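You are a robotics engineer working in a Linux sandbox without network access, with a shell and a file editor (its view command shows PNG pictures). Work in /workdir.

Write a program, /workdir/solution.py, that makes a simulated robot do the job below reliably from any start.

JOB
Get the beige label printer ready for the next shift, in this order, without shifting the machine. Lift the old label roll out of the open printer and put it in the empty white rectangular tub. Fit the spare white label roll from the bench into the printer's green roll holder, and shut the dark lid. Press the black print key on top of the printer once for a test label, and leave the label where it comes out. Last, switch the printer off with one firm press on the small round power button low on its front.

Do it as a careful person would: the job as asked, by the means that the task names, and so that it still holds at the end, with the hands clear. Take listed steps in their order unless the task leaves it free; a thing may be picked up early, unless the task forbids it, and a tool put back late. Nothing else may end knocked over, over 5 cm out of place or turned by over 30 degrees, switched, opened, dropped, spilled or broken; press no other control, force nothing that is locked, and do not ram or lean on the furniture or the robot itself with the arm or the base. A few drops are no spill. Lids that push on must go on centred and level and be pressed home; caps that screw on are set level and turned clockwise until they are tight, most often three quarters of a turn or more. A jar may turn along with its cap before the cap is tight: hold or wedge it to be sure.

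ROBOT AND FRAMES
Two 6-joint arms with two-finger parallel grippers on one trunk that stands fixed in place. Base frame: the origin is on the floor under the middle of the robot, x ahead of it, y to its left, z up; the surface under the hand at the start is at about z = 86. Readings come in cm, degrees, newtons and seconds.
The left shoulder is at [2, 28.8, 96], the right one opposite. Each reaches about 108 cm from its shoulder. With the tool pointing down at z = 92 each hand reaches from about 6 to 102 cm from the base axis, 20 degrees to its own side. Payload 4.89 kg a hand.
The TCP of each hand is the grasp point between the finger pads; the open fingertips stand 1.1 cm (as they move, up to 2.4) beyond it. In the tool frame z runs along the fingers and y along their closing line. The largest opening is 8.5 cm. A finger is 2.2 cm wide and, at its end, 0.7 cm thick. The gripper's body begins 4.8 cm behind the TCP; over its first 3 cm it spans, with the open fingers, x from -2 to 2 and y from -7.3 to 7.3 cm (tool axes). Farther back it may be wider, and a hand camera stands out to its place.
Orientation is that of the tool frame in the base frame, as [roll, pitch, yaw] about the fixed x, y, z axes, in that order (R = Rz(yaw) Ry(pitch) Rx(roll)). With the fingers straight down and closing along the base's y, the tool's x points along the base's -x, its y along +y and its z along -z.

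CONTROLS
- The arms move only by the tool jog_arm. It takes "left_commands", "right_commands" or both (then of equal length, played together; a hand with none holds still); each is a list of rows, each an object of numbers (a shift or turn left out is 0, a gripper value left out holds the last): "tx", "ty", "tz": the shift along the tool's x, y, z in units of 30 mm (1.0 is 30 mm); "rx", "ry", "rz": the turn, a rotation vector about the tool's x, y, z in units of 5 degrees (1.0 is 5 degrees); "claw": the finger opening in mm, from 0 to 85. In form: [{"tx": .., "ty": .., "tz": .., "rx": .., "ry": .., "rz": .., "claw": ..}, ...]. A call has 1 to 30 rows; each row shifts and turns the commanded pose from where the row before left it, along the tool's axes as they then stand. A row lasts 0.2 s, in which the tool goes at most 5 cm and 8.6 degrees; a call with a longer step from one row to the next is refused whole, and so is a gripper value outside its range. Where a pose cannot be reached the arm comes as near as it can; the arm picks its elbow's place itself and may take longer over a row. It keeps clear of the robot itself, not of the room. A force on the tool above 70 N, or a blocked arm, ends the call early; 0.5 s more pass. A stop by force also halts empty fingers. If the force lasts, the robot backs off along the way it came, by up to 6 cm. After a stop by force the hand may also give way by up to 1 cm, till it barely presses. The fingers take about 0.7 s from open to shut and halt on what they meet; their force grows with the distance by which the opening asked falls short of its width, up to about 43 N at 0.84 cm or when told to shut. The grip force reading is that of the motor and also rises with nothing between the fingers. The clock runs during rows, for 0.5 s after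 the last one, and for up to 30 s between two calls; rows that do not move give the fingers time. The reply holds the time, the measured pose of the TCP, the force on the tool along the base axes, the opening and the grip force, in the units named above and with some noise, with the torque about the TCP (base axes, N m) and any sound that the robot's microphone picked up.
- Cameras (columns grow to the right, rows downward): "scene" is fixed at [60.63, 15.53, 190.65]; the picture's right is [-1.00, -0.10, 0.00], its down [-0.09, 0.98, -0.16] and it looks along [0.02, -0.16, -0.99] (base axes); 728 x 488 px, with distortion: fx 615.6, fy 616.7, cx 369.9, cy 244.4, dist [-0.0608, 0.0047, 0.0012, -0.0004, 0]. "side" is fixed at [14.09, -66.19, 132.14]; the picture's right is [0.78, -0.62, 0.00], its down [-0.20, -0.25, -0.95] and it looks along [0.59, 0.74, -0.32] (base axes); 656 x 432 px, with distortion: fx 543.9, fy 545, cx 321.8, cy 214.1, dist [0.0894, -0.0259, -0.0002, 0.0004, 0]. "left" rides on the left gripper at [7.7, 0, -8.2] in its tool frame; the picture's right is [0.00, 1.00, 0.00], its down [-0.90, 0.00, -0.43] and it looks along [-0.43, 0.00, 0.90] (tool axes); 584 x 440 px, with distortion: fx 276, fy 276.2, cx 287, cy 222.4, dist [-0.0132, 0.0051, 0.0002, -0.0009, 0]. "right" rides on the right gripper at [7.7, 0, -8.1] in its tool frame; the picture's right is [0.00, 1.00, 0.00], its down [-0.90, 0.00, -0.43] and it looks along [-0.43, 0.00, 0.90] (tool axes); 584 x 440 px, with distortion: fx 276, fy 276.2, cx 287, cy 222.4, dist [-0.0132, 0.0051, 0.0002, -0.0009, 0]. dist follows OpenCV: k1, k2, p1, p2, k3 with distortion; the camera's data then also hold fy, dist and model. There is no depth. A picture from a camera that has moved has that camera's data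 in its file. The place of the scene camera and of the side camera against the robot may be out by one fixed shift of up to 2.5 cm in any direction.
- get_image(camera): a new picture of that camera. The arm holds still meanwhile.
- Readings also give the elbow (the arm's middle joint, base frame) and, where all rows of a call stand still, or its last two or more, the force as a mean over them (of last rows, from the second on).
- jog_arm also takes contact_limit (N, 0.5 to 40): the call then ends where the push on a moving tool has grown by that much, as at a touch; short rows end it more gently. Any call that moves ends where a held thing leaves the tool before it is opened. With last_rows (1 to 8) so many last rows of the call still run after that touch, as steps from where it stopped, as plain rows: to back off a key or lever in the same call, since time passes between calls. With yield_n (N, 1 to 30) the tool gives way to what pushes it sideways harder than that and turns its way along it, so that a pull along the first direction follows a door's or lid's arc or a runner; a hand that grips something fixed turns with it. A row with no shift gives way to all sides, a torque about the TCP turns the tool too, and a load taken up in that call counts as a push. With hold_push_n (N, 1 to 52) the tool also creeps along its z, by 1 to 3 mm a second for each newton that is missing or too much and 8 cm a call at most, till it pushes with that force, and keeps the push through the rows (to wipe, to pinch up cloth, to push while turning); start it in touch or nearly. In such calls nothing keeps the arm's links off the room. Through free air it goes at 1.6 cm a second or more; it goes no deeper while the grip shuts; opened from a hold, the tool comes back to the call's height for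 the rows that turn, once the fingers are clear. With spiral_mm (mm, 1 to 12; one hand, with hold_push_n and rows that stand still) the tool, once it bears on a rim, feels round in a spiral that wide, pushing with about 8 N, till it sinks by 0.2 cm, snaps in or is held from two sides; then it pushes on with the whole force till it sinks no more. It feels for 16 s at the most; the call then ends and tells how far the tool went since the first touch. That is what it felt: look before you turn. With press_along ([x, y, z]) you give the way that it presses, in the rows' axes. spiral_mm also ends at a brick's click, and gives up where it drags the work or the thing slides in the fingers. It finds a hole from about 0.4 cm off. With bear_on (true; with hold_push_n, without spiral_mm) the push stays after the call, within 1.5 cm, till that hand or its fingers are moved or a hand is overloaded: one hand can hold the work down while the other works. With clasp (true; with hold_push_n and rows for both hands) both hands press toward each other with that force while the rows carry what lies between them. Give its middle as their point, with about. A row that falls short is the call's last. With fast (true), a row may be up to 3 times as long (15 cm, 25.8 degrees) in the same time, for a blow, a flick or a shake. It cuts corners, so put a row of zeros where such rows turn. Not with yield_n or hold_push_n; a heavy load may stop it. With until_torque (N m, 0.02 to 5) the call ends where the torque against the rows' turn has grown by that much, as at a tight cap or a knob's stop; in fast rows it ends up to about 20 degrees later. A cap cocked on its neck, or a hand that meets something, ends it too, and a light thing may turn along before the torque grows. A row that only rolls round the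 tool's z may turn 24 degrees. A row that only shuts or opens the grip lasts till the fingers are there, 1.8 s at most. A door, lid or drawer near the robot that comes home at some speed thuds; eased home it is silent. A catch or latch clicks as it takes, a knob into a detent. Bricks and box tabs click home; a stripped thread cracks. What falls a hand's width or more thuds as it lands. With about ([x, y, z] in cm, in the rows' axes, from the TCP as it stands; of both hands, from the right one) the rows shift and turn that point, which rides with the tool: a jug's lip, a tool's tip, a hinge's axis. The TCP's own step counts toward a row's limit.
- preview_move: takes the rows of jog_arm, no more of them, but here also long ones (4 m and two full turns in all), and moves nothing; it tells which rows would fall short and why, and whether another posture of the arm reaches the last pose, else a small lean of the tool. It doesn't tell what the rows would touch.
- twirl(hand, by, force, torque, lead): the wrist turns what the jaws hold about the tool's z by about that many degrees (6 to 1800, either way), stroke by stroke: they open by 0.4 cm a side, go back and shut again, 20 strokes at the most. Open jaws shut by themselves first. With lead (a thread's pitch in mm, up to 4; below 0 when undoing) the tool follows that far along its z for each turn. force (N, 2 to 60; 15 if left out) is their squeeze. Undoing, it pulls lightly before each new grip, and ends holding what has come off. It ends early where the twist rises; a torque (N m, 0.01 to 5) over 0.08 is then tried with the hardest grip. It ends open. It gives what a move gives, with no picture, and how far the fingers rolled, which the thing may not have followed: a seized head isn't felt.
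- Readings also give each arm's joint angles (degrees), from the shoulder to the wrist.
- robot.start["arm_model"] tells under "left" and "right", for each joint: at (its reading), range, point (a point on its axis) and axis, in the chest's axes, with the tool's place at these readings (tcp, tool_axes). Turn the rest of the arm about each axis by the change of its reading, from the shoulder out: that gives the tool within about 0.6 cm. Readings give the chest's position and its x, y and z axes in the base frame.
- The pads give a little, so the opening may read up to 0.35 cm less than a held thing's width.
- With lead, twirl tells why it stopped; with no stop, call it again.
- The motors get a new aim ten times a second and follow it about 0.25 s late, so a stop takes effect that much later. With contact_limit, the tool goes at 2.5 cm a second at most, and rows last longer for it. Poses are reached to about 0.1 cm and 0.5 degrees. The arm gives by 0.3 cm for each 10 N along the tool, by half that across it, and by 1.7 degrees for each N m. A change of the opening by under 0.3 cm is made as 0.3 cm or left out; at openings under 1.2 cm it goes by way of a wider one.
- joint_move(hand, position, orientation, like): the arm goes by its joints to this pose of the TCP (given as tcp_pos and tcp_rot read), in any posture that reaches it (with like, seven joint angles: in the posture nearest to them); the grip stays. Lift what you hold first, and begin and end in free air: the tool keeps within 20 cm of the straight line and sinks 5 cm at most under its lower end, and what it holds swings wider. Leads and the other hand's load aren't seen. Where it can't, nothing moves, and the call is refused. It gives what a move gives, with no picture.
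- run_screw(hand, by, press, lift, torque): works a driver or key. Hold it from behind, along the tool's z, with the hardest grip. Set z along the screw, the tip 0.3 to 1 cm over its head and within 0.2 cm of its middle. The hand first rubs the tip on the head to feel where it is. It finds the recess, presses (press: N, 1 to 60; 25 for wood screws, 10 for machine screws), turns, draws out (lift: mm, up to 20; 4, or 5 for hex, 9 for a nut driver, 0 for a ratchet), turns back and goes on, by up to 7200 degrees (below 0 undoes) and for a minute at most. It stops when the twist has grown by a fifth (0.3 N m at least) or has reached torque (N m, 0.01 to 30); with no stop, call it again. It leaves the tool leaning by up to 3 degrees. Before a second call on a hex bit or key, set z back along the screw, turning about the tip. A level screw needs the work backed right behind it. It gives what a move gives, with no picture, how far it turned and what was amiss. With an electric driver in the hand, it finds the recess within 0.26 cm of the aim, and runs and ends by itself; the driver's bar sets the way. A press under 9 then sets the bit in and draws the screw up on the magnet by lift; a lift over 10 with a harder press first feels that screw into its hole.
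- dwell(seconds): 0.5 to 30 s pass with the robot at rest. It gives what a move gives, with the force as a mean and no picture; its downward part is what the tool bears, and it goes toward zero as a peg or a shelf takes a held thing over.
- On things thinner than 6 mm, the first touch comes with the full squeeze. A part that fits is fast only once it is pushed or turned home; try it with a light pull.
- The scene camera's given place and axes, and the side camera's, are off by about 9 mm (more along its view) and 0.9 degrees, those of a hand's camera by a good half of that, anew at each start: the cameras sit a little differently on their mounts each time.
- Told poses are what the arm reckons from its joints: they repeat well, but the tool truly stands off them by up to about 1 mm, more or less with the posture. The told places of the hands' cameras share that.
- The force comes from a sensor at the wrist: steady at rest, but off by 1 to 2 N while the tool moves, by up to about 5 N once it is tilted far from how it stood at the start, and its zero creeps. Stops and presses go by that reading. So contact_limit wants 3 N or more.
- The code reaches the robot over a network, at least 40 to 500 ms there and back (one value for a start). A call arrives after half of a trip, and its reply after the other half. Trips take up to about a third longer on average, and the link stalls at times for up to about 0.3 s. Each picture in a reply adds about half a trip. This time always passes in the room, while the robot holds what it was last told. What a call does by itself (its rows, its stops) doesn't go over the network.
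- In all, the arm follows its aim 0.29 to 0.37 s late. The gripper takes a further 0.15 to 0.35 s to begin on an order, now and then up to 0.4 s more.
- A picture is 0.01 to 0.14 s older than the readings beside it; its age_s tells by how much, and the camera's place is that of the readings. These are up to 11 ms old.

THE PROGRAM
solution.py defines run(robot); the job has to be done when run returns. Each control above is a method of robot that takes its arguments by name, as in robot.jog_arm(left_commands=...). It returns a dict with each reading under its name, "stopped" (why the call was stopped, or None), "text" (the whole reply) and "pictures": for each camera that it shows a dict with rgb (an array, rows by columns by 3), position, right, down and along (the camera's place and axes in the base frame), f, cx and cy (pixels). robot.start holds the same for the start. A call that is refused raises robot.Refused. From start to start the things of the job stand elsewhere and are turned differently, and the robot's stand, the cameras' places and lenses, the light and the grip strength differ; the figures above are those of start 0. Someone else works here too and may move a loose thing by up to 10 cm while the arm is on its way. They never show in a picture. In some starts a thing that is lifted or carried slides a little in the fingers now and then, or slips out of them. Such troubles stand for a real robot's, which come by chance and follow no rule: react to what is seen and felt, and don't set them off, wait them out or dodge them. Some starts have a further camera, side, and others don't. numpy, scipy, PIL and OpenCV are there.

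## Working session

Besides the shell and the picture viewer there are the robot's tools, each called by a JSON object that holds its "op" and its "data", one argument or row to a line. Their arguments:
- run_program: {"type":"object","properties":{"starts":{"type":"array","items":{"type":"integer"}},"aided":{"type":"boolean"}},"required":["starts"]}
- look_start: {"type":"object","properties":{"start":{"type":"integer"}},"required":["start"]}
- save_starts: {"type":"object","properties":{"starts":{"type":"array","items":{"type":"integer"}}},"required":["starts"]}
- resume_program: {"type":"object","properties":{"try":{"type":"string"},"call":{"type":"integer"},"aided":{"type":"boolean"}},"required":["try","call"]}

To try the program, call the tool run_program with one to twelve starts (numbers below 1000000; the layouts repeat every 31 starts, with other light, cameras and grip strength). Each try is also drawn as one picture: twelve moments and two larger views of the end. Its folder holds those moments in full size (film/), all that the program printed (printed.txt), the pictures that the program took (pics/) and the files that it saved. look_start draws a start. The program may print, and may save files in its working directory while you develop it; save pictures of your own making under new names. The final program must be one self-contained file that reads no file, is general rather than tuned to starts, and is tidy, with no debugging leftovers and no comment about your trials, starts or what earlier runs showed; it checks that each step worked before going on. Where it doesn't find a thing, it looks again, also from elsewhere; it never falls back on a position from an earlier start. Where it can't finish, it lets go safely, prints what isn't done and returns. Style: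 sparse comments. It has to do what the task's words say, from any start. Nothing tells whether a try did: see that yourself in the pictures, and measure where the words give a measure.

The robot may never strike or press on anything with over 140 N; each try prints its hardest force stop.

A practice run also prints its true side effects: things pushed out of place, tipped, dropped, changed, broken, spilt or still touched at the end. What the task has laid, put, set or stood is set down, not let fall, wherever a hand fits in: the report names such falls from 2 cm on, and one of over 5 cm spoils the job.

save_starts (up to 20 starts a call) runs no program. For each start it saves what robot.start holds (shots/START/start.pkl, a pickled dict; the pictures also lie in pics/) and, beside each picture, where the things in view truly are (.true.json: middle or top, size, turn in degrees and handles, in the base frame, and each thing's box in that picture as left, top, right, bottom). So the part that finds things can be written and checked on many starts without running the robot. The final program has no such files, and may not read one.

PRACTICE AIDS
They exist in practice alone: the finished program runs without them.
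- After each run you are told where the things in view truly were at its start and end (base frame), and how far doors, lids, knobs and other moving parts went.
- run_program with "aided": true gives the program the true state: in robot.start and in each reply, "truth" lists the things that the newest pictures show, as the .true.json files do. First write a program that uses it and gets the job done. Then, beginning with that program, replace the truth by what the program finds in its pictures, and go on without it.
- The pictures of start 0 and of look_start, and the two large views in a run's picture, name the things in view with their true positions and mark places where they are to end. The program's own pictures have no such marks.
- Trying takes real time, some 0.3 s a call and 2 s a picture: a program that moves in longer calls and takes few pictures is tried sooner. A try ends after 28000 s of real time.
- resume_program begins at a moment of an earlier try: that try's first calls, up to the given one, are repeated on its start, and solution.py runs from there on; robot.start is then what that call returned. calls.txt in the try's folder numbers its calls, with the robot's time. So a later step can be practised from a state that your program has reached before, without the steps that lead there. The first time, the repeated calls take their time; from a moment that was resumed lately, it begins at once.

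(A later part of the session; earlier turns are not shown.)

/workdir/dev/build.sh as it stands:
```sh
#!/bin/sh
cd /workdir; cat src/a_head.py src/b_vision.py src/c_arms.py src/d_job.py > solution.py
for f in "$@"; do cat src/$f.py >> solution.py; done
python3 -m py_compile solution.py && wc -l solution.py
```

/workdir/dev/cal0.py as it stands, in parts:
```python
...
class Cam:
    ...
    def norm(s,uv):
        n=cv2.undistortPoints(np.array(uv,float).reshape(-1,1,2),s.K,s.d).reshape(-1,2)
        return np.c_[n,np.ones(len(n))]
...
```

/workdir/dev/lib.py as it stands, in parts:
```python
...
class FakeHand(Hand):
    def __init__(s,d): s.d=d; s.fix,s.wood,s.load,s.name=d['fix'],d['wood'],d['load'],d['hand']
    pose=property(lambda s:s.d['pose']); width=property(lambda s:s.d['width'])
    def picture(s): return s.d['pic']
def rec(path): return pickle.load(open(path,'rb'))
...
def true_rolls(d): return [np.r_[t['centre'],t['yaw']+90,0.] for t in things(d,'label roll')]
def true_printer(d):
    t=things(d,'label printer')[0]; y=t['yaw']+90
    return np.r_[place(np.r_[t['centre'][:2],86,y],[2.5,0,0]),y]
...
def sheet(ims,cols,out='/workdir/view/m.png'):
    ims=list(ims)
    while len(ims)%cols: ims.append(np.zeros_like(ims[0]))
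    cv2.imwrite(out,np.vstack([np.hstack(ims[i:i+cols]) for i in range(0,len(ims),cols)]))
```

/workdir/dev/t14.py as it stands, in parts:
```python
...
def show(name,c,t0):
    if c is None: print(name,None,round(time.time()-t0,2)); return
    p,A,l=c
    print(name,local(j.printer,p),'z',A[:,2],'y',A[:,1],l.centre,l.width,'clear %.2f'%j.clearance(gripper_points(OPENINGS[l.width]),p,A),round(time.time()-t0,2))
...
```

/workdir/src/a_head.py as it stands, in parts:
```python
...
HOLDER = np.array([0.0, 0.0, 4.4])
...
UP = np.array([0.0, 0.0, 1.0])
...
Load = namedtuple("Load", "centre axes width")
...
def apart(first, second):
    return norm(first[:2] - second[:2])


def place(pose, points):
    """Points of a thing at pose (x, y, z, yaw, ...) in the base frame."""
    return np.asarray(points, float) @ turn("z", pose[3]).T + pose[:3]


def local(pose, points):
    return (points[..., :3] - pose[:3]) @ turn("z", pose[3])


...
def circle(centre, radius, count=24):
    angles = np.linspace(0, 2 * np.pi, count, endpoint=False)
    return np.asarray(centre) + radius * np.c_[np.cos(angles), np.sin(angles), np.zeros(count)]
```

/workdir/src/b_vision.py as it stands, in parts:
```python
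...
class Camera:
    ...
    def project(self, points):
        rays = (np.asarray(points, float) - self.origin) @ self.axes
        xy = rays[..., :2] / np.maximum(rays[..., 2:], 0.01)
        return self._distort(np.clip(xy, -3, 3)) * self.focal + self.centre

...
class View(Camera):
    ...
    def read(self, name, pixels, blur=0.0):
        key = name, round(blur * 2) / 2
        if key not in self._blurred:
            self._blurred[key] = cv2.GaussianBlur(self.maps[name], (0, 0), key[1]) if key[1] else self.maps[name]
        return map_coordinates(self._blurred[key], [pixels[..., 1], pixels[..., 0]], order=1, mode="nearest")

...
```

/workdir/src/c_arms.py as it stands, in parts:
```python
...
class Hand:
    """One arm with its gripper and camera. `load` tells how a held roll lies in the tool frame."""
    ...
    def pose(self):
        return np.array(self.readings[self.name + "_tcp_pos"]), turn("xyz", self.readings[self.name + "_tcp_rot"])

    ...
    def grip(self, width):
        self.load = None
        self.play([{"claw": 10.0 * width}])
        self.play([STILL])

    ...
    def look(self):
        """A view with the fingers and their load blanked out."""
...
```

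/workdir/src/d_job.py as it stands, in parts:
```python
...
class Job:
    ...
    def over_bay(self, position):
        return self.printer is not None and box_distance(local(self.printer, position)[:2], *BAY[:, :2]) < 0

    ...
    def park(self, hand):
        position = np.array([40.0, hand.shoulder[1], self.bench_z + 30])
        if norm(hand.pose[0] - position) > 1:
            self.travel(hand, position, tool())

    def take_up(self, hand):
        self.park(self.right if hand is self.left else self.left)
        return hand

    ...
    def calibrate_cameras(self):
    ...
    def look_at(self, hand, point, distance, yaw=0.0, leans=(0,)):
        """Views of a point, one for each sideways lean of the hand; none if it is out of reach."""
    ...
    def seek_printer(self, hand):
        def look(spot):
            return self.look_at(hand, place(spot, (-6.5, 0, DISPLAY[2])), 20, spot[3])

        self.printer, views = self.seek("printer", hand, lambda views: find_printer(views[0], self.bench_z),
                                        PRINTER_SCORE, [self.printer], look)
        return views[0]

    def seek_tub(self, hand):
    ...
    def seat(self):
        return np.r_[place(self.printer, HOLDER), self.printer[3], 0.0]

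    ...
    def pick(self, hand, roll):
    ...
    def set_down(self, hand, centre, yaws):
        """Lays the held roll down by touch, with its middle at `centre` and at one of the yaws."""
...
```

```bash
cd /workdir && cat > src/z_debug.py <<'E'


# ================= development wrapper (not part of the final file)
import pickle as _pickle, time as _time, traceback as _tb, random as _random, zlib as _zlib
np.set_printoptions(suppress=True, precision=2, linewidth=200)
_L = open("log.txt", "w")
_S = {"truth": [], "n": 0, "step": "", "calls": 0, "drops": {}, "carry": False}
def _log(*a):
    print(*a, file=_L, flush=True)
def _tr():
    now = [f"{t['name'][-4:]} {t.get('centre', t.get('top'))} {t.get('yaw')}" for t in _S["truth"] if t["name"] in ("label roll", "label printer") or t["name"] == "sorting tub" and "top" in t]
    new = [x for x in now if x not in _S.get("old", [])]; _S["old"] = now
    return "; ".join(new)
class _Robot:
    def __init__(s, r): s._r = r; s.start = r.start; s.Refused = r.Refused
    def __getattr__(s, k):
        f = getattr(s._r, k)
        def g(**kw):
            h = "left" if "left_commands" in kw else "right"
            if k == "jog_arm" and _S["carry"] and _S["drops"].get(_S["step"]):
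                rows = kw[h + "_commands"]; d = np.cumsum([3 * norm([r.get(a, 0) for a in ("tx", "ty", "tz")]) for r in rows])
                left = _S["drops"][_S["step"]][0]
                if d[-1] > left:
                    i = int(np.searchsorted(d, left)); _S["drops"][_S["step"]].pop(0)
                    rows = [dict(r) for r in rows[:i + 3]]; rows[i]["claw"] = 85.0
                    r = f(**{h + "_commands": rows}); _S["calls"] += 1
                    _log("  DROP at", r[h + "_tcp_pos"], r.get("heard", "")); kw = {h + "_commands": [{"claw": 0.0}]}
                else: _S["drops"][_S["step"]][0] -= d[-1]
            r = f(**kw); _S["calls"] += 1
            if "truth" in r: _S["truth"] = r["truth"]
            if k == "jog_arm":
                o = {a: b for a, b in kw.items() if "commands" not in a}
                if o or r["stopped"] or r.get("heard") or "claw" in kw[h + "_commands"][0]:
                    _log(f"  #{_S['calls']} t{r['t']} {h} {len(kw[h+'_commands'])} {list(o.values())} -> {r[h+'_tcp_pos']} F{r[h+'_ft_force']} w{r[h+'_gripper_width']} {str(r['stopped'] or '')[:50]} {r.get('heard','')}")
            return r
        return g
_pic = Hand.picture
def _picture(self):
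    p = _pic(self); _S["n"] += 1; j = _S["job"]
    name = f"v{_S['n']:02d}"
    if self.fix is not None:
        _pickle.dump(dict(pic=p, truth=_S["truth"], pose=self.pose, width=self.width, fix=self.fix, wood=self.wood, load=self.load and tuple(self.load), hand=self.name, step=_S["step"], bench=j.bench_z, printer=j.printer, tub=j.tub, what=_S.get("what")), open(name + ".pkl", "wb"))
        _log(f" {name} #{_S['calls']} {self.name} {self.pose[0]} | {_tr()}")
    return p
Hand.picture = _picture
_depth = [0]
def _wrap(owner, name, show):
    f = getattr(owner, name) if isinstance(owner, type) else owner[name]
    def g(*a, **k):
        _depth[0] += not isinstance(owner, type)
        try: r = f(*a, **k)
        finally: _depth[0] -= not isinstance(owner, type)
        if not _depth[0]:
            s = show(r, *a)
            if s is not None: _log(f"   {name}: {s}")
        return r
    if isinstance(owner, type): setattr(owner, name, g)
    else: owner[name] = g
_f = lambda f: f"{np.round(f.pose, 2)} s{f.score:.2f}"
for _n in ("find_printer", "find_tub", "find_rolls"):
    _wrap(globals(), _n, lambda r, *a: " | ".join([_f(f) for f in r[:1]] + [_f(f) for f in r[1:] if apart(f.pose, r[0].pose) > 2][:1]))
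_wrap(globals(), "fit", lambda r, *a: _f(r))
_wrap(globals(), "calibrate", lambda r, *a: r)
_wrap(Job, "choose", lambda r, *a: r and f"{r[0]} z{r[1][:, 2]} y{r[1][:, 1]} {r[2].centre} {r[2].width}")
def _travel(self, hand, *a, f=Job.travel):
    _S["carry"] = bool(hand.load)
    try: return f(self, hand, *a)
    finally: _S["carry"] = False
Job.travel = _travel
def _look_at(self, hand, point, *a, f=Job.look_at, **k):
    _S["what"] = ("pair" if "leans" in k else "one", _S["n"] + 1, point); return f(self, hand, point, *a, **k)
Job.look_at = _look_at
def _step(name):
    f = getattr(Job, name)
    def g(self, *a):
        _S["step"], _S["job"] = name, self; _log("==", name, "t", self.readings["t"], "call", _S["calls"])
        try: return f(self, *a)
        except Trouble as e:
            _log("   !!", e); raise
    setattr(Job, name, g)
for _n in ("survey", "remove_old_roll", "fit_spare_roll", "shut_lid", "print_label", "switch_off"): _step(_n)
_run = run
def run(robot):
    t0 = _time.time()
    _S["rng"] = _random.Random(_zlib.crc32(repr(robot.start["left_tcp_pos"]).encode()) + globals().get("_SEED", 0))
    if "_plan" in globals(): _plan()
    try: _run(_Robot(robot))
    except Exception:
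        _log(_tb.format_exc()); print(_tb.format_exc()[-90:])
        robot = _Robot(robot); robot.dwell(seconds=2); _S["job"].left.picture(); _S["job"].right.picture(); robot.get_image(camera="scene"); _log(_tr())
    _log("real time", _time.time() - t0, "cpu", _time.process_time())
E
cat > src/z_collect.py <<'E'


def _rolls(): return [np.r_[t["centre"], t["yaw"] + 90, 0.] for t in _S["truth"] if t["name"] == "label roll"]
def _run(robot):
    j = _S["job"] = Job(robot); rng = _S["rng"]
    j.calibrate_cameras(); j.seek_printer(j.take_up(j.left))
    def pair(hand, p, jitter=2.5):
        j.look_at(hand, np.r_[p[:2] + [rng.uniform(-jitter, jitter), rng.uniform(-jitter, jitter)], j.bench_z + 5], 23, leans=(-20, 20))
    def truth():
        robot.get_image(camera="scene"); return _rolls()
    spare = place(j.printer, (-17.4, 16, 3.6)); pair(j.left, spare)
    spare = min(_rolls(), key=lambda r: apart(r, spare))
    hand = j.take_up(j.right); j.seek_tub(hand); j.seek_printer(hand); pair(hand, j.seat(), 0)
    for step, hand, roll, dist in (("a", j.right, j.seat(), rng.uniform(5, 26)), ("b", j.left, spare, rng.uniform(16, 36))):
        _S["step"] = step; _S["drops"][step] = [dist]; _log("==", step, dist)
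        try:
            j.pick(j.take_up(hand), roll)
            if step == "a":
                j.seek_tub(hand); j.set_down(hand, j.tub[:3] + 3.9 * UP, j.tub[3] + np.arange(0, 360, 90))
            else: j.set_down(hand, j.seat()[:3], [0])
        except Trouble as e: _log("  !!", e)
        at = hand.pose[0]; hand.grip(7.6); j.readings.update(robot.dwell(seconds=2)); hand.look(); R = _rolls()
        j.park(hand); R += truth()
        R = [r for r in R if apart(r, spare if step == "a" else old) > 2]
        if not R: _log("lost"); return
        old = r = min(R[::-1], key=lambda r: apart(r, at) > 40)
        _log("landed", local(j.printer, r)); pair(hand, r, 1.5)
        if j.over_bay(r): return
        if step == "a": j.look_at(hand, j.seat()[:3], 19, leans=(-25, 0, 25))
E
python3 - <<'E'
s=open('/workdir/dev/lib.py').read()
s=s.replace("d['fix'],d['wood'],d['load'],d['hand']","d['fix'],d['wood'],(Load(*d['load']) if isinstance(d['load'],tuple) else None),d['hand']")
open('/workdir/dev/lib.py','w').write(s)
E
dev/build.sh z_debug z_collect; df -h /workdir | tail -1; du -sh runs
```

```text
1060 solution.py
/dev/vda        252G  2.5G   79G   3% /
864M	runs
```

{"op": "run_program", "data": {
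  "starts": [17,18,19,20,21,22,23,24,25,26,27,28],
  "aided": true
}}

```text
start 17: the program ran to its end; ended at 142 s after 114 calls; force stops 0; side effects: none; picture: runs/015_start17/film.png
truly, at the start (base frame, cm): label roll middle [84.7, 10.0, 90.4], turned -90.0 degrees; sorting tub top [62.5, -25.2, 86.2], turned -11.0 degrees; label roll middle [67.3, 26.0, 89.5], turned -90.0 degrees; printer lid middle [91.7, 10.0, 102.6], turned to 78.0 degrees (shut 0.0, open 105.0); print key middle [75.5, 6.0, 94.7], slid to -0.0 (shut 0.0, open 0.2); printer power key middle [73.5, 6.0, 88.5], slid to -0.0 (shut 0.0, open 0.2); label printer middle [82.2, 10.0, 90.7], turned -90.0 degrees
truly, at the end (base frame, cm): label roll middle [78.7, -4.0, 89.6], turned -92.0 degrees; sorting tub top [62.5, -25.2, 86.2], turned -11.0 degrees; label roll middle [84.6, 9.5, 92.6], turned -90.0 degrees; printer lid middle [91.7, 10.0, 102.6], turned to 78.0 degrees (shut 0.0, open 105.0); print key middle [75.5, 6.0, 94.7], slid to -0.0 (shut 0.0, open 0.2); printer power key middle [73.5, 6.0, 88.5], slid to -0.0 (shut 0.0, open 0.2); label printer middle [82.2, 10.0, 90.7], turned -90.0 degrees; lock box key middle [83.4, -11.1, 86.3], turned -70.0 degrees; jar lid middle [82.0, 27.0, 93.1], turned -90.0 degrees; small parts jar middle [82.0, 27.0, 89.7], turned -90.0 degrees; sponge middle [45.0, -52.0, 87.6]; white charging plug middle [108.5, -1.2, 86.3], turned 0.0 degrees; power bank middle [110.0, 18.5, 86.8], turned 0.0 degrees; white charging cord middle [109.0, -17.3, 86.3]; black printer cord middle [110.7, -17.2, 87.8]; sorting tub middle [62.5, -25.2, 88.0], turned -11.0 degrees
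truly, parts that move: printer lid turns from 0 (shut) to 105 (open) degrees: 78 at the start, 78 to 78 on the way, 78 at the end; print key slides from 0 (shut) to 2 (open) mm: -0 at the start, -0 to -0 on the way, -0 at the end; printer power key slides from 0 (shut) to 2 (open) mm: -0 at the start, -0 to -0 on the way, -0 at the end; power strip switch turns from -12 (shut) to 12 (open) degrees: 12 at the start, 12 to 12 on the way, 12 at the end; spray bottle trigger turns from 0 (shut) to 20 (open) degrees: -0 at the start, -0 to -0 on the way, -0 at the end

start 18: the program ran to its end; ended at 143 s after 119 calls; force stops 0; side effects: jar was pushed out of place; picture: runs/015_start18/film.png
truly, at the start (base frame, cm): label roll middle [84.7, 10.0, 90.4], turned -90.0 degrees; sorting tub top [66.4, -12.1, 86.2], turned -2.0 degrees; label roll middle [67.3, 26.0, 89.5], turned -90.0 degrees; printer lid middle [91.7, 10.0, 102.6], turned to 78.0 degrees (shut 0.0, open 105.0); print key middle [75.5, 6.0, 94.7], slid to -0.0 (shut 0.0, open 0.2); printer power key middle [73.5, 6.0, 88.5], slid to -0.0 (shut 0.0, open 0.2); label printer middle [82.2, 10.0, 90.7], turned -90.0 degrees
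truly, at the end (base frame, cm): label roll middle [83.3, -0.9, 89.1], turned -173.0 degrees; sorting tub top [66.4, -12.1, 86.2], turned -2.0 degrees; label roll middle [92.1, 34.3, 89.6], turned -22.0 degrees; label roll bay top [85.0, 10.0, 86.8], turned -90.0 degrees; printer lid middle [91.7, 10.0, 102.6], turned to 78.0 degrees (shut 0.0, open 105.0); print key middle [75.5, 6.0, 94.7], slid to -0.0 (shut 0.0, open 0.2); printer power key middle [73.5, 6.0, 88.5], slid to -0.0 (shut 0.0, open 0.2); label printer middle [82.2, 10.0, 90.7], turned -90.0 degrees; jar lid middle [78.5, 33.8, 93.1], turned -117.0 degrees; small parts jar middle [78.5, 33.8, 89.7], turned -117.0 degrees; power bank middle [110.0, 18.5, 86.8], turned 0.0 degrees; sponge middle [45.0, -52.0, 87.6]; white charging plug middle [108.5, -1.2, 86.3], turned 0.0 degrees; power strip switch middle [125.5, 6.4, 90.1], turned to 12.0 degrees (shut -12.0, open 12.0); lock box key middle [83.4, -11.1, 86.3], turned -70.0 degrees
truly, parts that move: printer lid turns from 0 (shut) to 105 (open) degrees: 78 at the start, 78 to 78 on the way, 78 at the end; print key slides from 0 (shut) to 2 (open) mm: -0 at the start, -0 to -0 on the way, -0 at the end; printer power key slides from 0 (shut) to 2 (open) mm: -0 at the start, -0 to -0 on the way, -0 at the end; power strip switch turns from -12 (shut) to 12 (open) degrees: 12 at the start, 12 to 12 on the way, 12 at the end; spray bottle trigger turns from 0 (shut) to 20 (open) degrees: -0 at the start, -0 to -0 on the way, -0 at the end

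start 19: the program ran to its end; ended at 98 s after 77 calls; force stops 0; side effects: none; picture: runs/015_start19/film.png
truly, at the start (base frame, cm): label roll middle [84.7, 10.0, 90.4], turned -90.0 degrees; sorting tub top [59.8, -30.6, 86.2], turned -110.0 degrees; label roll middle [67.3, 26.0, 89.5], turned -90.0 degrees; printer lid middle [91.7, 10.0, 102.6], turned to 78.0 degrees (shut 0.0, open 105.0); print key middle [75.5, 6.0, 94.7], slid to -0.0 (shut 0.0, open 0.2); label printer middle [82.2, 10.0, 90.7], turned -90.0 degrees; sorting tub middle [59.8, -30.6, 88.0], turned -110.0 degrees
truly, at the end (base frame, cm): label roll middle [84.9, 10.4, 90.3], turned -90.0 degrees; label roll middle [67.3, 26.0, 89.5], turned -90.0 degrees; label roll bay top [85.0, 10.0, 86.8], turned -90.0 degrees; printer lid middle [91.7, 10.0, 102.6], turned to 78.0 degrees (shut 0.0, open 105.0); print key middle [75.5, 6.0, 94.7], slid to -0.0 (shut 0.0, open 0.2); label printer middle [82.2, 10.0, 90.7], turned -90.0 degrees; lock box key middle [83.4, -11.1, 86.3], turned -70.0 degrees; jar lid middle [82.0, 27.0, 93.1], turned -90.0 degrees; small parts jar middle [82.0, 27.0, 89.7], turned -90.0 degrees; white charging plug middle [108.5, -1.2, 86.3], turned 0.0 degrees; power bank middle [110.0, 18.5, 86.8], turned 0.0 degrees; white charging cord middle [109.0, -17.3, 86.3]; black printer cord middle [110.7, -17.2, 87.8]; power strip switch middle [125.5, 6.4, 90.1], turned to 12.0 degrees (shut -12.0, open 12.0); spray bottle trigger middle [110.6, -32.2, 108.9], turned to -0.0 degrees (shut 0.0, open 20.0)
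truly, parts that move: printer lid turns from 0 (shut) to 105 (open) degrees: 78 at the start, 78 to 78 on the way, 78 at the end; print key slides from 0 (shut) to 2 (open) mm: -0 at the start, -0 to -0 on the way, -0 at the end; printer power key slides from 0 (shut) to 2 (open) mm: -0 at the start, -0 to -0 on the way, -0 at the end; power strip switch turns from -12 (shut) to 12 (open) degrees: 12 at the start, 12 to 12 on the way, 12 at the end; spray bottle trigger turns from 0 (shut) to 20 (open) degrees: -0 at the start, -0 to -0 on the way, -0 at the end

start 20: the program ran to its end; ended at 93 s after 68 calls; force stops 0; side effects: none; picture: runs/015_start20/film.png
truly, at the start (base frame, cm): label roll middle [79.7, 5.0, 90.4], turned -90.0 degrees; sorting tub top [73.5, -27.2, 86.2], turned -53.0 degrees; label roll middle [62.3, 21.0, 89.5], turned -90.0 degrees; printer lid middle [86.7, 5.0, 102.6], turned to 78.0 degrees (shut 0.0, open 105.0); print key middle [70.5, 1.0, 94.7], slid to -0.0 (shut 0.0, open 0.2); printer power key middle [68.5, 1.0, 88.5], slid to -0.0 (shut 0.0, open 0.2); label printer middle [77.2, 5.0, 90.7], turned -90.0 degrees
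truly, at the end (base frame, cm): label roll middle [79.7, 4.8, 90.4], turned -90.0 degrees; sorting tub top [73.5, -27.2, 86.2], turned -53.0 degrees; label roll middle [62.3, 21.0, 89.5], turned -90.0 degrees; printer lid middle [86.7, 5.0, 102.6], turned to 78.0 degrees (shut 0.0, open 105.0); print key middle [70.5, 1.0, 94.7], slid to -0.0 (shut 0.0, open 0.2); printer power key middle [68.5, 1.0, 88.5], slid to -0.0 (shut 0.0, open 0.2); label printer middle [77.2, 5.0, 90.7], turned -90.0 degrees; lock box key middle [78.4, -16.1, 86.3], turned -70.0 degrees; jar lid middle [77.0, 22.0, 93.1], turned -90.0 degrees; small parts jar middle [77.0, 22.0, 89.7], turned -90.0 degrees; white charging plug middle [103.5, -6.2, 86.3], turned 0.0 degrees; sorting tub middle [73.5, -27.2, 88.0], turned -53.0 degrees; power bank middle [105.0, 13.5, 86.8], turned 0.0 degrees; white charging cord middle [104.0, -22.3, 86.3]; black printer cord middle [105.7, -22.2, 87.8]; power strip switch middle [120.5, 1.4, 90.1], turned to 12.0 degrees (shut -12.0, open 12.0)
truly, parts that move: printer lid turns from 0 (shut) to 105 (open) degrees: 78 at the start, 78 to 78 on the way, 78 at the end; print key slides from 0 (shut) to 2 (open) mm: -0 at the start, -0 to -0 on the way, -0 at the end; printer power key slides from 0 (shut) to 2 (open) mm: -0 at the start, -0 to -0 on the way, -0 at the end; spray bottle trigger turns from 0 (shut) to 20 (open) degrees: -0 at the start, -0 to -0 on the way, -0 at the end; power strip switch turns from -12 (shut) to 12 (open) degrees: 12 at the start, 12 to 12 on the way, 12 at the end

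start 21: the program ran to its end; ended at 90 s after 75 calls; force stops 0; side effects: none; picture: runs/015_start21/film.png
truly, at the start (base frame, cm): label roll middle [79.7, 15.0, 90.4], turned -90.0 degrees; sorting tub top [63.9, -7.2, 86.2], turned 66.0 degrees; label roll middle [62.3, 31.0, 89.5], turned -90.0 degrees; printer lid middle [86.7, 15.0, 102.6], turned to 78.0 degrees (shut 0.0, open 105.0); print key middle [70.5, 11.0, 94.7], slid to -0.0 (shut 0.0, open 0.2); printer power key middle [68.5, 11.0, 88.5], slid to -0.0 (shut 0.0, open 0.2); label printer middle [77.2, 15.0, 90.7], turned -90.0 degrees; sorting tub middle [63.9, -7.2, 88.0], turned 66.0 degrees; jar lid middle [77.0, 32.0, 93.1], turned -90.0 degrees; small parts jar middle [77.0, 32.0, 89.7], turned -90.0 degrees
truly, at the end (base frame, cm): label roll middle [79.7, 15.1, 92.5], turned -90.0 degrees; sorting tub top [63.9, -7.2, 86.2], turned 66.0 degrees; label roll middle [62.3, 31.0, 89.5], turned -90.0 degrees; printer lid middle [86.7, 15.0, 102.6], turned to 78.0 degrees (shut 0.0, open 105.0); print key middle [70.5, 11.0, 94.7], slid to -0.0 (shut 0.0, open 0.2); label printer middle [77.2, 15.0, 90.7], turned -90.0 degrees; lock box key middle [78.4, -6.1, 86.3], turned -70.0 degrees; jar lid middle [77.0, 32.0, 93.1], turned -90.0 degrees; small parts jar middle [77.0, 32.0, 89.7], turned -90.0 degrees; sorting tub middle [63.9, -7.2, 88.0], turned 66.0 degrees; white charging plug middle [103.5, 3.8, 86.3], turned 0.0 degrees; power bank middle [105.0, 23.5, 86.8], turned 0.0 degrees; white charging cord middle [104.0, -12.3, 86.3]; black printer cord middle [105.7, -12.2, 87.8]; power strip switch middle [120.5, 11.4, 90.1], turned to 12.0 degrees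 (shut -12.0, open 12.0)
truly, parts that move: printer lid turns from 0 (shut) to 105 (open) degrees: 78 at the start, 78 to 78 on the way, 78 at the end; print key slides from 0 (shut) to 2 (open) mm: -0 at the start, -0 to -0 on the way, -0 at the end; printer power key slides from 0 (shut) to 2 (open) mm: -0 at the start, -0 to -0 on the way, -0 at the end; power strip switch turns from -12 (shut) to 12 (open) degrees: 12 at the start, 12 to 12 on the way, 12 at the end; top left drawer slides from 0 (shut) to 420 (open) mm: 0 at the start, 0 to 0 on the way, 0 at the end; spray bottle trigger turns from 0 (shut) to 20 (open) degrees: -0 at the start, -0 to -0 on the way, -0 at the end

start 22: the program ran to its end; ended at 132 s after 109 calls; force stops 0; side effects: label roll was dropped, not set down; picture: runs/015_start22/film.png
truly, at the start (base frame, cm): label roll middle [79.7, 10.0, 90.4], turned -90.0 degrees; sorting tub top [67.9, -30.1, 86.2], turned -176.0 degrees; label roll middle [62.3, 26.0, 89.5], turned -90.0 degrees; printer lid middle [86.7, 10.0, 102.6], turned to 78.0 degrees (shut 0.0, open 105.0); print key middle [70.5, 6.0, 94.7], slid to -0.0 (shut 0.0, open 0.2); printer power key middle [68.5, 6.0, 88.5], slid to -0.0 (shut 0.0, open 0.2); label printer middle [77.2, 10.0, 90.7], turned -90.0 degrees
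truly, at the end (base frame, cm): label roll middle [77.4, -4.2, 89.6], turned -90.0 degrees; sorting tub top [67.9, -30.1, 86.2], turned -176.0 degrees; label roll middle [69.3, 24.2, 89.6], turned -89.0 degrees; label roll bay top [80.0, 10.0, 86.8], turned -90.0 degrees; printer lid middle [86.7, 10.0, 102.6], turned to 78.0 degrees (shut 0.0, open 105.0); print key middle [70.5, 6.0, 94.7], slid to -0.0 (shut 0.0, open 0.2); printer power key middle [68.5, 6.0, 88.5], slid to -0.0 (shut 0.0, open 0.2); label printer middle [77.2, 10.0, 90.7], turned -90.0 degrees; jar lid middle [79.3, 30.0, 93.1], turned -111.0 degrees; small parts jar middle [79.3, 30.0, 89.7], turned -111.0 degrees; sponge middle [40.0, -52.0, 87.6]; lock box key middle [78.4, -11.1, 86.3], turned -70.0 degrees; power bank middle [105.0, 18.5, 86.8], turned 0.0 degrees; white charging plug middle [103.5, -1.2, 86.3], turned 0.0 degrees; sorting tub middle [67.9, -30.1, 88.0], turned -176.0 degrees; bagged spoon middle [68.4, -60.0, 86.7], turned -70.0 degrees
truly, parts that move: printer lid turns from 0 (shut) to 105 (open) degrees: 78 at the start, 78 to 78 on the way, 78 at the end; print key slides from 0 (shut) to 2 (open) mm: -0 at the start, -0 to -0 on the way, -0 at the end; printer power key slides from 0 (shut) to 2 (open) mm: -0 at the start, -0 to -0 on the way, -0 at the end; spray bottle trigger turns from 0 (shut) to 20 (open) degrees: -0 at the start, -0 to -0 on the way, -0 at the end; power strip switch turns from -12 (shut) to 12 (open) degrees: 12 at the start, 12 to 12 on the way, 12 at the end; top left drawer slides from 0 (shut) to 420 (open) mm: 0 at the start, 0 to 0 on the way, 0 at the end

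start 23: the program ran to its end; ended at 73 s after 67 calls; force stops 0; side effects: none; picture: runs/015_start23/film.png
truly, at the start (base frame, cm): label roll middle [84.7, 10.0, 90.4], turned -90.0 degrees; sorting tub top [61.3, -10.3, 86.2], turned -5.0 degrees; label roll middle [67.3, 26.0, 89.5], turned -90.0 degrees; printer lid middle [91.7, 10.0, 102.6], turned to 78.0 degrees (shut 0.0, open 105.0); print key middle [75.5, 6.0, 94.7], slid to -0.0 (shut 0.0, open 0.2); printer power key middle [73.5, 6.0, 88.5], slid to -0.0 (shut 0.0, open 0.2); label printer middle [82.2, 10.0, 90.7], turned -90.0 degrees; sorting tub middle [61.3, -10.3, 88.0], turned -5.0 degrees
truly, at the end (base frame, cm): label roll middle [84.7, 10.0, 90.4], turned -90.0 degrees; sorting tub top [61.3, -10.3, 86.2], turned -5.0 degrees; label roll middle [67.3, 26.0, 89.5], turned -90.0 degrees; printer lid middle [91.7, 10.0, 102.6], turned to 78.0 degrees (shut 0.0, open 105.0); print key middle [75.5, 6.0, 94.7], slid to -0.0 (shut 0.0, open 0.2); printer power key middle [73.5, 6.0, 88.5], slid to -0.0 (shut 0.0, open 0.2); label printer middle [82.2, 10.0, 90.7], turned -90.0 degrees; lock box key middle [83.4, -11.1, 86.3], turned -70.0 degrees; jar lid middle [82.0, 27.0, 93.1], turned -90.0 degrees; small parts jar middle [82.0, 27.0, 89.7], turned -90.0 degrees; white charging plug middle [108.5, -1.2, 86.3], turned 0.0 degrees; power bank middle [110.0, 18.5, 86.8], turned 0.0 degrees; sorting tub middle [61.3, -10.3, 88.0], turned -5.0 degrees; white charging cord middle [109.0, -17.3, 86.3]; black printer cord middle [110.7, -17.2, 87.8]; power strip switch middle [125.5, 6.4, 90.1], turned to 12.0 degrees (shut -12.0, open 12.0)
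truly, parts that move: printer lid turns from 0 (shut) to 105 (open) degrees: 78 at the start, 78 to 78 on the way, 78 at the end; print key slides from 0 (shut) to 2 (open) mm: -0 at the start, -0 to -0 on the way, -0 at the end; printer power key slides from 0 (shut) to 2 (open) mm: -0 at the start, -0 to -0 on the way, -0 at the end; power strip switch turns from -12 (shut) to 12 (open) degrees: 12 at the start, 12 to 12 on the way, 12 at the end

start 24: the program ran to its end; ended at 77 s after 70 calls; force stops 0; side effects: none; picture: runs/015_start24/film.png
truly, at the start (base frame, cm): label roll middle [84.7, 15.0, 90.4], turned -90.0 degrees; sorting tub top [67.8, -25.1, 86.2], turned 153.0 degrees; label roll middle [67.3, 31.0, 89.5], turned -90.0 degrees; printer lid middle [91.7, 15.0, 102.6], turned to 78.0 degrees (shut 0.0, open 105.0); print key middle [75.5, 11.0, 94.7], slid to -0.0 (shut 0.0, open 0.2); printer power key middle [73.5, 11.0, 88.5], slid to -0.0 (shut 0.0, open 0.2); label printer middle [82.2, 15.0, 90.7], turned -90.0 degrees
truly, at the end (base frame, cm): label roll middle [84.7, 15.0, 90.4], turned -90.0 degrees; sorting tub top [67.8, -25.1, 86.2], turned 153.0 degrees; label roll middle [67.3, 31.0, 89.5], turned -90.0 degrees; printer lid middle [91.7, 15.0, 102.6], turned to 78.0 degrees (shut 0.0, open 105.0); print key middle [75.5, 11.0, 94.7], slid to -0.0 (shut 0.0, open 0.2); printer power key middle [73.5, 11.0, 88.5], slid to -0.0 (shut 0.0, open 0.2); label printer middle [82.2, 15.0, 90.7], turned -90.0 degrees; lock box key middle [83.4, -6.1, 86.3], turned -70.0 degrees; jar lid middle [82.0, 32.0, 93.1], turned -90.0 degrees; small parts jar middle [82.0, 32.0, 89.7], turned -90.0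 degrees; white charging plug middle [108.5, 3.8, 86.3], turned 0.0 degrees; power bank middle [110.0, 23.5, 86.8], turned 0.0 degrees; white charging cord middle [109.0, -12.3, 86.3]; black printer cord middle [110.7, -12.2, 87.8]; power strip switch middle [125.5, 11.4, 90.1], turned to 12.0 degrees (shut -12.0, open 12.0); sorting tub middle [67.8, -25.1, 88.0], turned 153.0 degrees
truly, parts that move: printer lid turns from 0 (shut) to 105 (open) degrees: 78 at the start, 78 to 78 on the way, 78 at the end; print key slides from 0 (shut) to 2 (open) mm: -0 at the start, -0 to -0 on the way, -0 at the end; printer power key slides from 0 (shut) to 2 (open) mm: -0 at the start, -0 to -0 on the way, -0 at the end; spray bottle trigger turns from 0 (shut) to 20 (open) degrees: -0 at the start, -0 to -0 on the way, -0 at the end; power strip switch turns from -12 (shut) to 12 (open) degrees: 12 at the start, 12 to 12 on the way, 12 at the end

start 25: the program ran to its end; ended at 153 s after 116 calls; force stops 0; side effects: none; picture: runs/015_start25/film.png
truly, at the start (base frame, cm): label roll middle [84.7, 10.0, 90.4], turned -90.0 degrees; sorting tub top [71.5, -33.2, 86.2], turned 132.0 degrees; label roll middle [67.3, 26.0, 89.5], turned -90.0 degrees; printer lid middle [91.7, 10.0, 102.6], turned to 78.0 degrees (shut 0.0, open 105.0); print key middle [75.5, 6.0, 94.7], slid to -0.0 (shut 0.0, open 0.2); printer power key middle [73.5, 6.0, 88.5], slid to -0.0 (shut 0.0, open 0.2); label printer middle [82.2, 10.0, 90.7], turned -90.0 degrees
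truly, at the end (base frame, cm): label roll middle [82.2, -5.8, 89.6], turned -89.0 degrees; sorting tub top [71.5, -33.2, 86.2], turned 132.0 degrees; label roll middle [83.9, 16.2, 98.3], turned -90.0 degrees; label roll bay top [85.0, 10.0, 86.8], turned -90.0 degrees; printer lid middle [91.7, 10.0, 102.6], turned to 78.0 degrees (shut 0.0, open 105.0); print key middle [75.5, 6.0, 94.7], slid to -0.0 (shut 0.0, open 0.2); printer power key middle [73.5, 6.0, 88.5], slid to -0.0 (shut 0.0, open 0.2); label printer middle [82.2, 10.0, 90.7], turned -90.0 degrees; jar lid middle [82.0, 27.0, 93.1], turned -90.0 degrees; small parts jar middle [82.0, 27.0, 89.7], turned -90.0 degrees; lock box key middle [83.2, -11.6, 86.3], turned -74.0 degrees; sponge middle [45.0, -52.0, 87.6]; white charging plug middle [108.5, -1.2, 86.3], turned 0.0 degrees; power bank middle [110.0, 18.5, 86.8], turned 0.0 degrees; white charging cord middle [109.0, -17.3, 86.3]; black printer cord middle [110.7, -17.2, 87.8]
truly, parts that move: printer lid turns from 0 (shut) to 105 (open) degrees: 78 at the start, 78 to 78 on the way, 78 at the end; print key slides from 0 (shut) to 2 (open) mm: -0 at the start, -0 to -0 on the way, -0 at the end; printer power key slides from 0 (shut) to 2 (open) mm: -0 at the start, -0 to -0 on the way, -0 at the end; spray bottle trigger turns from 0 (shut) to 20 (open) degrees: -0 at the start, -0 to -0 on the way, -0 at the end; power strip switch turns from -12 (shut) to 12 (open) degrees: 12 at the start, 12 to 12 on the way, 12 at the end

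start 26: the program ran to its end; ended at 85 s after 75 calls; force stops 0; side effects: none; picture: runs/015_start26/film.png
truly, at the start (base frame, cm): label roll middle [84.7, 15.0, 90.4], turned -90.0 degrees; sorting tub top [64.8, -30.7, 86.2], turned -1.0 degrees; label roll middle [67.3, 31.0, 89.5], turned -90.0 degrees; printer lid middle [91.7, 15.0, 102.6], turned to 78.0 degrees (shut 0.0, open 105.0); print key middle [75.5, 11.0, 94.7], slid to -0.0 (shut 0.0, open 0.2); printer power key middle [73.5, 11.0, 88.5], slid to -0.0 (shut 0.0, open 0.2); label printer middle [82.2, 15.0, 90.7], turned -90.0 degrees
truly, at the end (base frame, cm): label roll middle [84.5, 15.2, 92.5], turned -90.0 degrees; sorting tub top [64.8, -30.7, 86.2], turned -1.0 degrees; label roll middle [67.3, 31.0, 89.5], turned -90.0 degrees; printer lid middle [91.7, 15.0, 102.6], turned to 78.0 degrees (shut 0.0, open 105.0); print key middle [75.5, 11.0, 94.7], slid to -0.0 (shut 0.0, open 0.2); label printer middle [82.2, 15.0, 90.7], turned -90.0 degrees; jar lid middle [82.0, 32.0, 93.1], turned -90.0 degrees; lock box key middle [83.4, -6.1, 86.3], turned -70.0 degrees; small parts jar middle [82.0, 32.0, 89.7], turned -90.0 degrees; white charging plug middle [108.5, 3.8, 86.3], turned 0.0 degrees; power bank middle [110.0, 23.5, 86.8], turned 0.0 degrees; white charging cord middle [109.0, -12.3, 86.3]; black printer cord middle [110.7, -12.2, 87.8]; power strip switch middle [125.5, 11.4, 90.1], turned to 12.0 degrees (shut -12.0, open 12.0)
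truly, parts that move: printer lid turns from 0 (shut) to 105 (open) degrees: 78 at the start, 78 to 78 on the way, 78 at the end; print key slides from 0 (shut) to 2 (open) mm: -0 at the start, -0 to -0 on the way, -0 at the end; printer power key slides from 0 (shut) to 2 (open) mm: -0 at the start, -0 to -0 on the way, -0 at the end; spray bottle trigger turns from 0 (shut) to 20 (open) degrees: -0 at the start, -0 to -0 on the way, -0 at the end; power strip switch turns from -12 (shut) to 12 (open) degrees: 12 at the start, 12 to 12 on the way, 12 at the end; top left drawer slides from 0 (shut) to 420 (open) mm: 0 at the start, 0 to 0 on the way, 0 at the end

start 27: the program ran to its end; ended at 160 s after 114 calls; force stops 0; side effects: none; picture: runs/015_start27/film.png
truly, at the start (base frame, cm): label roll middle [84.7, 10.0, 90.4], turned -90.0 degrees; sorting tub top [68.2, -16.0, 86.2], turned -148.0 degrees; label roll middle [67.3, 26.0, 89.5], turned -90.0 degrees; printer lid middle [91.7, 10.0, 102.6], turned to 78.0 degrees (shut 0.0, open 105.0); print key middle [75.5, 6.0, 94.7], slid to -0.0 (shut 0.0, open 0.2); printer power key middle [73.5, 6.0, 88.5], slid to -0.0 (shut 0.0, open 0.2); label printer middle [82.2, 10.0, 90.7], turned -90.0 degrees
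truly, at the end (base frame, cm): label roll middle [83.6, -2.2, 89.1], turned 106.0 degrees; sorting tub top [68.2, -16.0, 86.2], turned -148.0 degrees; label roll middle [67.4, 26.1, 89.5], turned -90.0 degrees; label roll bay top [85.0, 10.0, 86.8], turned -90.0 degrees; printer lid middle [91.7, 10.0, 102.6], turned to 78.0 degrees (shut 0.0, open 105.0); print key middle [75.5, 6.0, 94.7], slid to -0.0 (shut 0.0, open 0.2); printer power key middle [73.5, 6.0, 88.5], slid to -0.0 (shut 0.0, open 0.2); label printer middle [82.2, 10.0, 90.7], turned -90.0 degrees; jar lid middle [82.0, 27.0, 93.1], turned -90.0 degrees; small parts jar middle [82.0, 27.0, 89.7], turned -90.0 degrees; sponge middle [45.0, -52.0, 87.6]; lock box key middle [83.4, -11.1, 86.3], turned -70.0 degrees; sorting tub middle [68.2, -16.0, 88.0], turned -148.0 degrees; power bank middle [110.0, 18.5, 86.8], turned 0.0 degrees
truly, parts that move: printer lid turns from 0 (shut) to 105 (open) degrees: 78 at the start, 78 to 78 on the way, 78 at the end; print key slides from 0 (shut) to 2 (open) mm: -0 at the start, -0 to -0 on the way, -0 at the end; printer power key slides from 0 (shut) to 2 (open) mm: -0 at the start, -0 to -0 on the way, -0 at the end; spray bottle trigger turns from 0 (shut) to 20 (open) degrees: -0 at the start, -0 to -0 on the way, -0 at the end; power strip switch turns from -12 (shut) to 12 (open) degrees: 12 at the start, 12 to 12 on the way, 12 at the end

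start 28: the program ran to its end; ended at 96 s after 74 calls; force stops 0; side effects: none; picture: runs/015_start28/film.png
truly, at the start (base frame, cm): label roll middle [84.7, 10.0, 90.4], turned -90.0 degrees; sorting tub top [65.4, -25.9, 86.2], turned 152.0 degrees; label roll middle [67.3, 26.0, 89.5], turned -90.0 degrees; printer lid middle [91.7, 10.0, 102.6], turned to 78.0 degrees (shut 0.0, open 105.0); print key middle [75.5, 6.0, 94.7], slid to -0.0 (shut 0.0, open 0.2); printer power key middle [73.5, 6.0, 88.5], slid to -0.0 (shut 0.0, open 0.2); label printer middle [82.2, 10.0, 90.7], turned -90.0 degrees; sorting tub middle [65.4, -25.9, 88.0], turned 152.0 degrees
truly, at the end (base frame, cm): label roll middle [84.6, 10.2, 92.5], turned -90.0 degrees; sorting tub top [65.4, -25.9, 86.2], turned 152.0 degrees; label roll middle [67.3, 26.0, 89.5], turned -90.0 degrees; printer lid middle [91.7, 10.0, 102.6], turned to 78.0 degrees (shut 0.0, open 105.0); print key middle [75.5, 6.0, 94.7], slid to -0.0 (shut 0.0, open 0.2); printer power key middle [73.5, 6.0, 88.5], slid to -0.0 (shut 0.0, open 0.2); label printer middle [82.2, 10.0, 90.7], turned -90.0 degrees; lock box key middle [83.4, -11.1, 86.3], turned -70.0 degrees; jar lid middle [82.0, 27.0, 93.1], turned -90.0 degrees; small parts jar middle [82.0, 27.0, 89.7], turned -90.0 degrees; white charging plug middle [108.5, -1.2, 86.3], turned 0.0 degrees; power bank middle [110.0, 18.5, 86.8], turned 0.0 degrees; white charging cord middle [109.0, -17.3, 86.3]; black printer cord middle [110.7, -17.2, 87.8]; sorting tub middle [65.4, -25.9, 88.0], turned 152.0 degrees; power strip switch middle [125.5, 6.4, 90.1], turned to 12.0 degrees (shut -12.0, open 12.0)
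truly, parts that move: printer lid turns from 0 (shut) to 105 (open) degrees: 78 at the start, 78 to 78 on the way, 78 at the end; print key slides from 0 (shut) to 2 (open) mm: -0 at the start, -0 to -0 on the way, -0 at the end; printer power key slides from 0 (shut) to 2 (open) mm: -0 at the start, -0 to -0 on the way, -0 at the end; spray bottle trigger turns from 0 (shut) to 20 (open) degrees: -0 at the start, -0 to -0 on the way, -0 at the end; power strip switch turns from -12 (shut) to 12 (open) degrees: 12 at the start, 12 to 12 on the way, 12 at the end
```

```bash
cd /workdir && for s in 17 18 19 20 21 22 23 24 25 26 27 28; do echo "-- $s: $(grep -E '^==|DROP|landed|!!|lost|Error' runs/015_start$s/log.txt | tr '\n' ' ' | sed 's/  */ /g; s/!! the roll slipped out of the fingers//g' | cut -c1-330)"; done
cat > dev/pairs.py <<'E'
exec(open('dev/lib.py').read())
def pairs(pattern):
    out=[]
    for r in sorted(glob.glob(pattern)):
        G={}
        for f in sorted(glob.glob(r+'/v*.pkl'),key=lambda f:int(f.split('/v')[-1][:-4])):
            d=rec(f); w=d.get('what')
            if w and w[0]=='pair' and int(f.split('/v')[-1][:-4])<w[1]+2: G.setdefault(w[1],[]).append(f)
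        out+=[g for g in G.values() if len(g)==2]
    return out
def truth_of(d):
    R=true_rolls(d)
    return min(R,key=lambda r:apart(r,d['what'][2])) if R else None
E
python3 - <<'E'
exec(open('dev/pairs.py').read())
ims=[]
for g in pairs('runs/015_*'):
    D=[rec(f) for f in g]; t=truth_of(D[1])
    if D[0]['step']=='' or apart(t,D[0]['what'][2])>4: continue
    row=[]
    for d in D:
        v=FakeHand(d).look(); x,y=v.project(t[:3]).astype(int); y=max(y,95)
        row.append(v.rgb[y-95:y+95,x-100:x+100,::-1].copy())
    cv2.putText(row[0],g[0][14:-4],(2,14),0,.5,(0,0,255),1); ims.append(np.hstack(row))
sheet(ims,4)
E
```

```text
-- 17: == a 24.112306344281723 DROP at [76.98, -8.8, 105.04] thud  landed [ -6.05 -13.98 3.58] == b 32.65726684934354 DROP at [84.53, 9.9, 103.03]  landed [-0.24 -0.44 6.58] 
-- 18: == a 15.127352366780634 DROP at [81.84, -0.48, 104.77]  landed [ -1.36 -10.77 3.1 ] == b 27.62345382671635 DROP at [83.74, 13.44, 104.83]  landed [ 7.31 24.46 3.6 ] 
-- 19: == a 11.755506567047382 DROP at [83.92, 9.21, 104.74]  landed [0.16 0.58 4.25] 
-- 20: == a 5.303592087903656 DROP at [79.13, 3.02, 104.65]  landed [-0.02 -0.08 4.43] 
-- 21: == a 9.635489765739072 DROP at [78.61, 9.42, 104.64]  landed [-0.06 0.28 6.53] 
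-- 22: == a 22.771161526371987 DROP at [76.24, -8.83, 104.95] thud  landed [ -2.28 -14.06 3.6 ] == b 19.12445040158424 DROP at [76.42, 19.65, 104.75]  landed [-10.51 14.3 3.6 ] 
-- 23: == a 5.261413138556849 !! the roll is not where it was landed [-0.16 0.08 4.42] 
-- 24: == a 11.49298051249817 !! the roll is not where it was landed [-0.16 0.11 4.38] 
-- 25: == a 22.738765960889438 DROP at [81.11, -8.41, 104.89] thud  landed [ -2.57 -15.89 3.58] == b 29.089566302336863 DROP at [84.18, 11.9, 104.76]  landed [-0.84 6.11 12.28] 
-- 26: == a 8.729062827434042 DROP at [83.42, 9.51, 104.7]  landed [-0.2 0.33 6.5 ] 
-- 27: == a 14.921091246334083 DROP at [82.19, -0.73, 104.69]  landed [ -1.2 -12.06 3.13] == b 23.23929214135644 DROP at [66.97, 26.01, 102.92]  landed [-17.46 16.21 3.53] 
-- 28: == a 7.649498949007873 DROP at [83.64, 6.24, 104.77]  landed [-0.13 0.41 6.53] 
```

View /workdir/view/m.png

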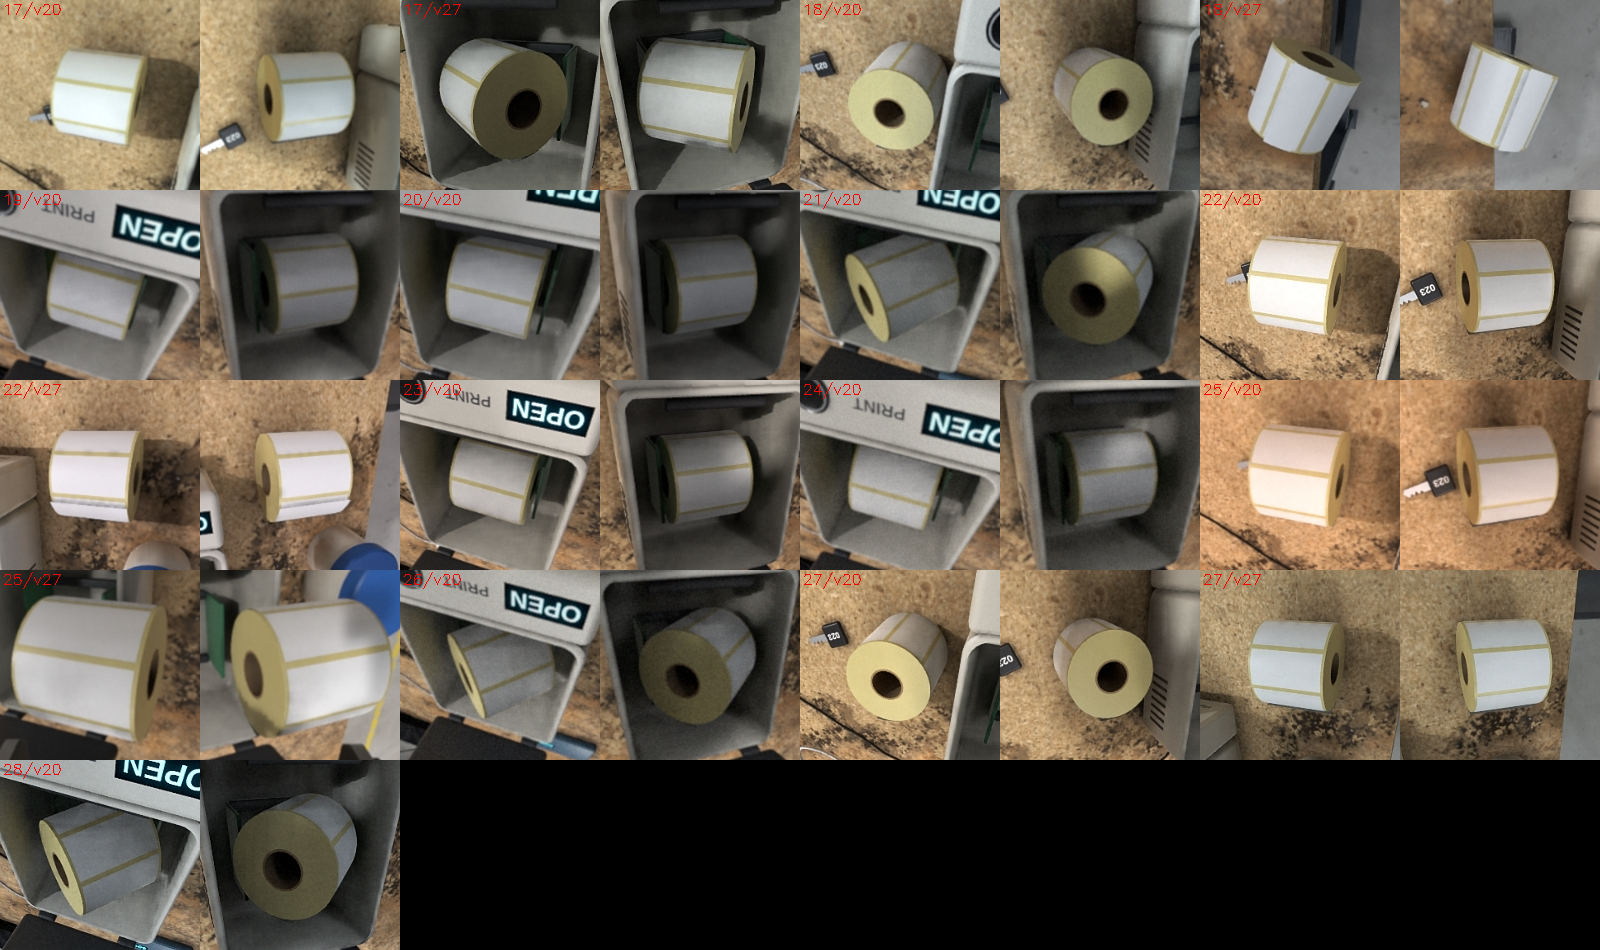

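```bash
cd /workdir && python3 - <<'E'
exec(open('dev/pairs.py').read())
ims=[]
for f in ['runs/015_start22/v22.pkl','runs/015_start22/v23.pkl','runs/015_start22/v24.pkl','runs/015_start25/v22.pkl','runs/015_start25/v23.pkl','runs/015_start25/v24.pkl']:
    d=rec(f); v=FakeHand(d).look(); P=true_printer(d); print(local(P,v.origin))
    x,y=v.project(place(P,HOLDER)).astype(int); y=max(y,130)
    im=(255*(v.rgb/255.)**.55).astype(np.uint8)[...,::-1]
    im=cv2.resize(im,None,fx=2.2,fy=2.2,interpolation=cv2.INTER_CUBIC)
    if '22/' in f:
      for yy in (-3.75,3.75):
        for xx in (-3,-2,0,2,3):
            p=v.project(place(P,(xx,yy,5.55)))*2.2; cv2.circle(im,tuple(p.astype(int)),2,(0,0,255),-1)
    ims.append(im[int((y-130)*2.2):int((y-130)*2.2)+520,int((x-125)*2.2):int((x-125)*2.2)+550])
sheet(ims,3)
E
```

```text
[-13.25   6.01  21.62]
[-9.83  0.2  24.52]
[-7.67 -7.48 25.13]
[-15.46   4.3   19.66]
[-12.82  -0.37  21.87]
[-7.49 -7.71 24.34]
```

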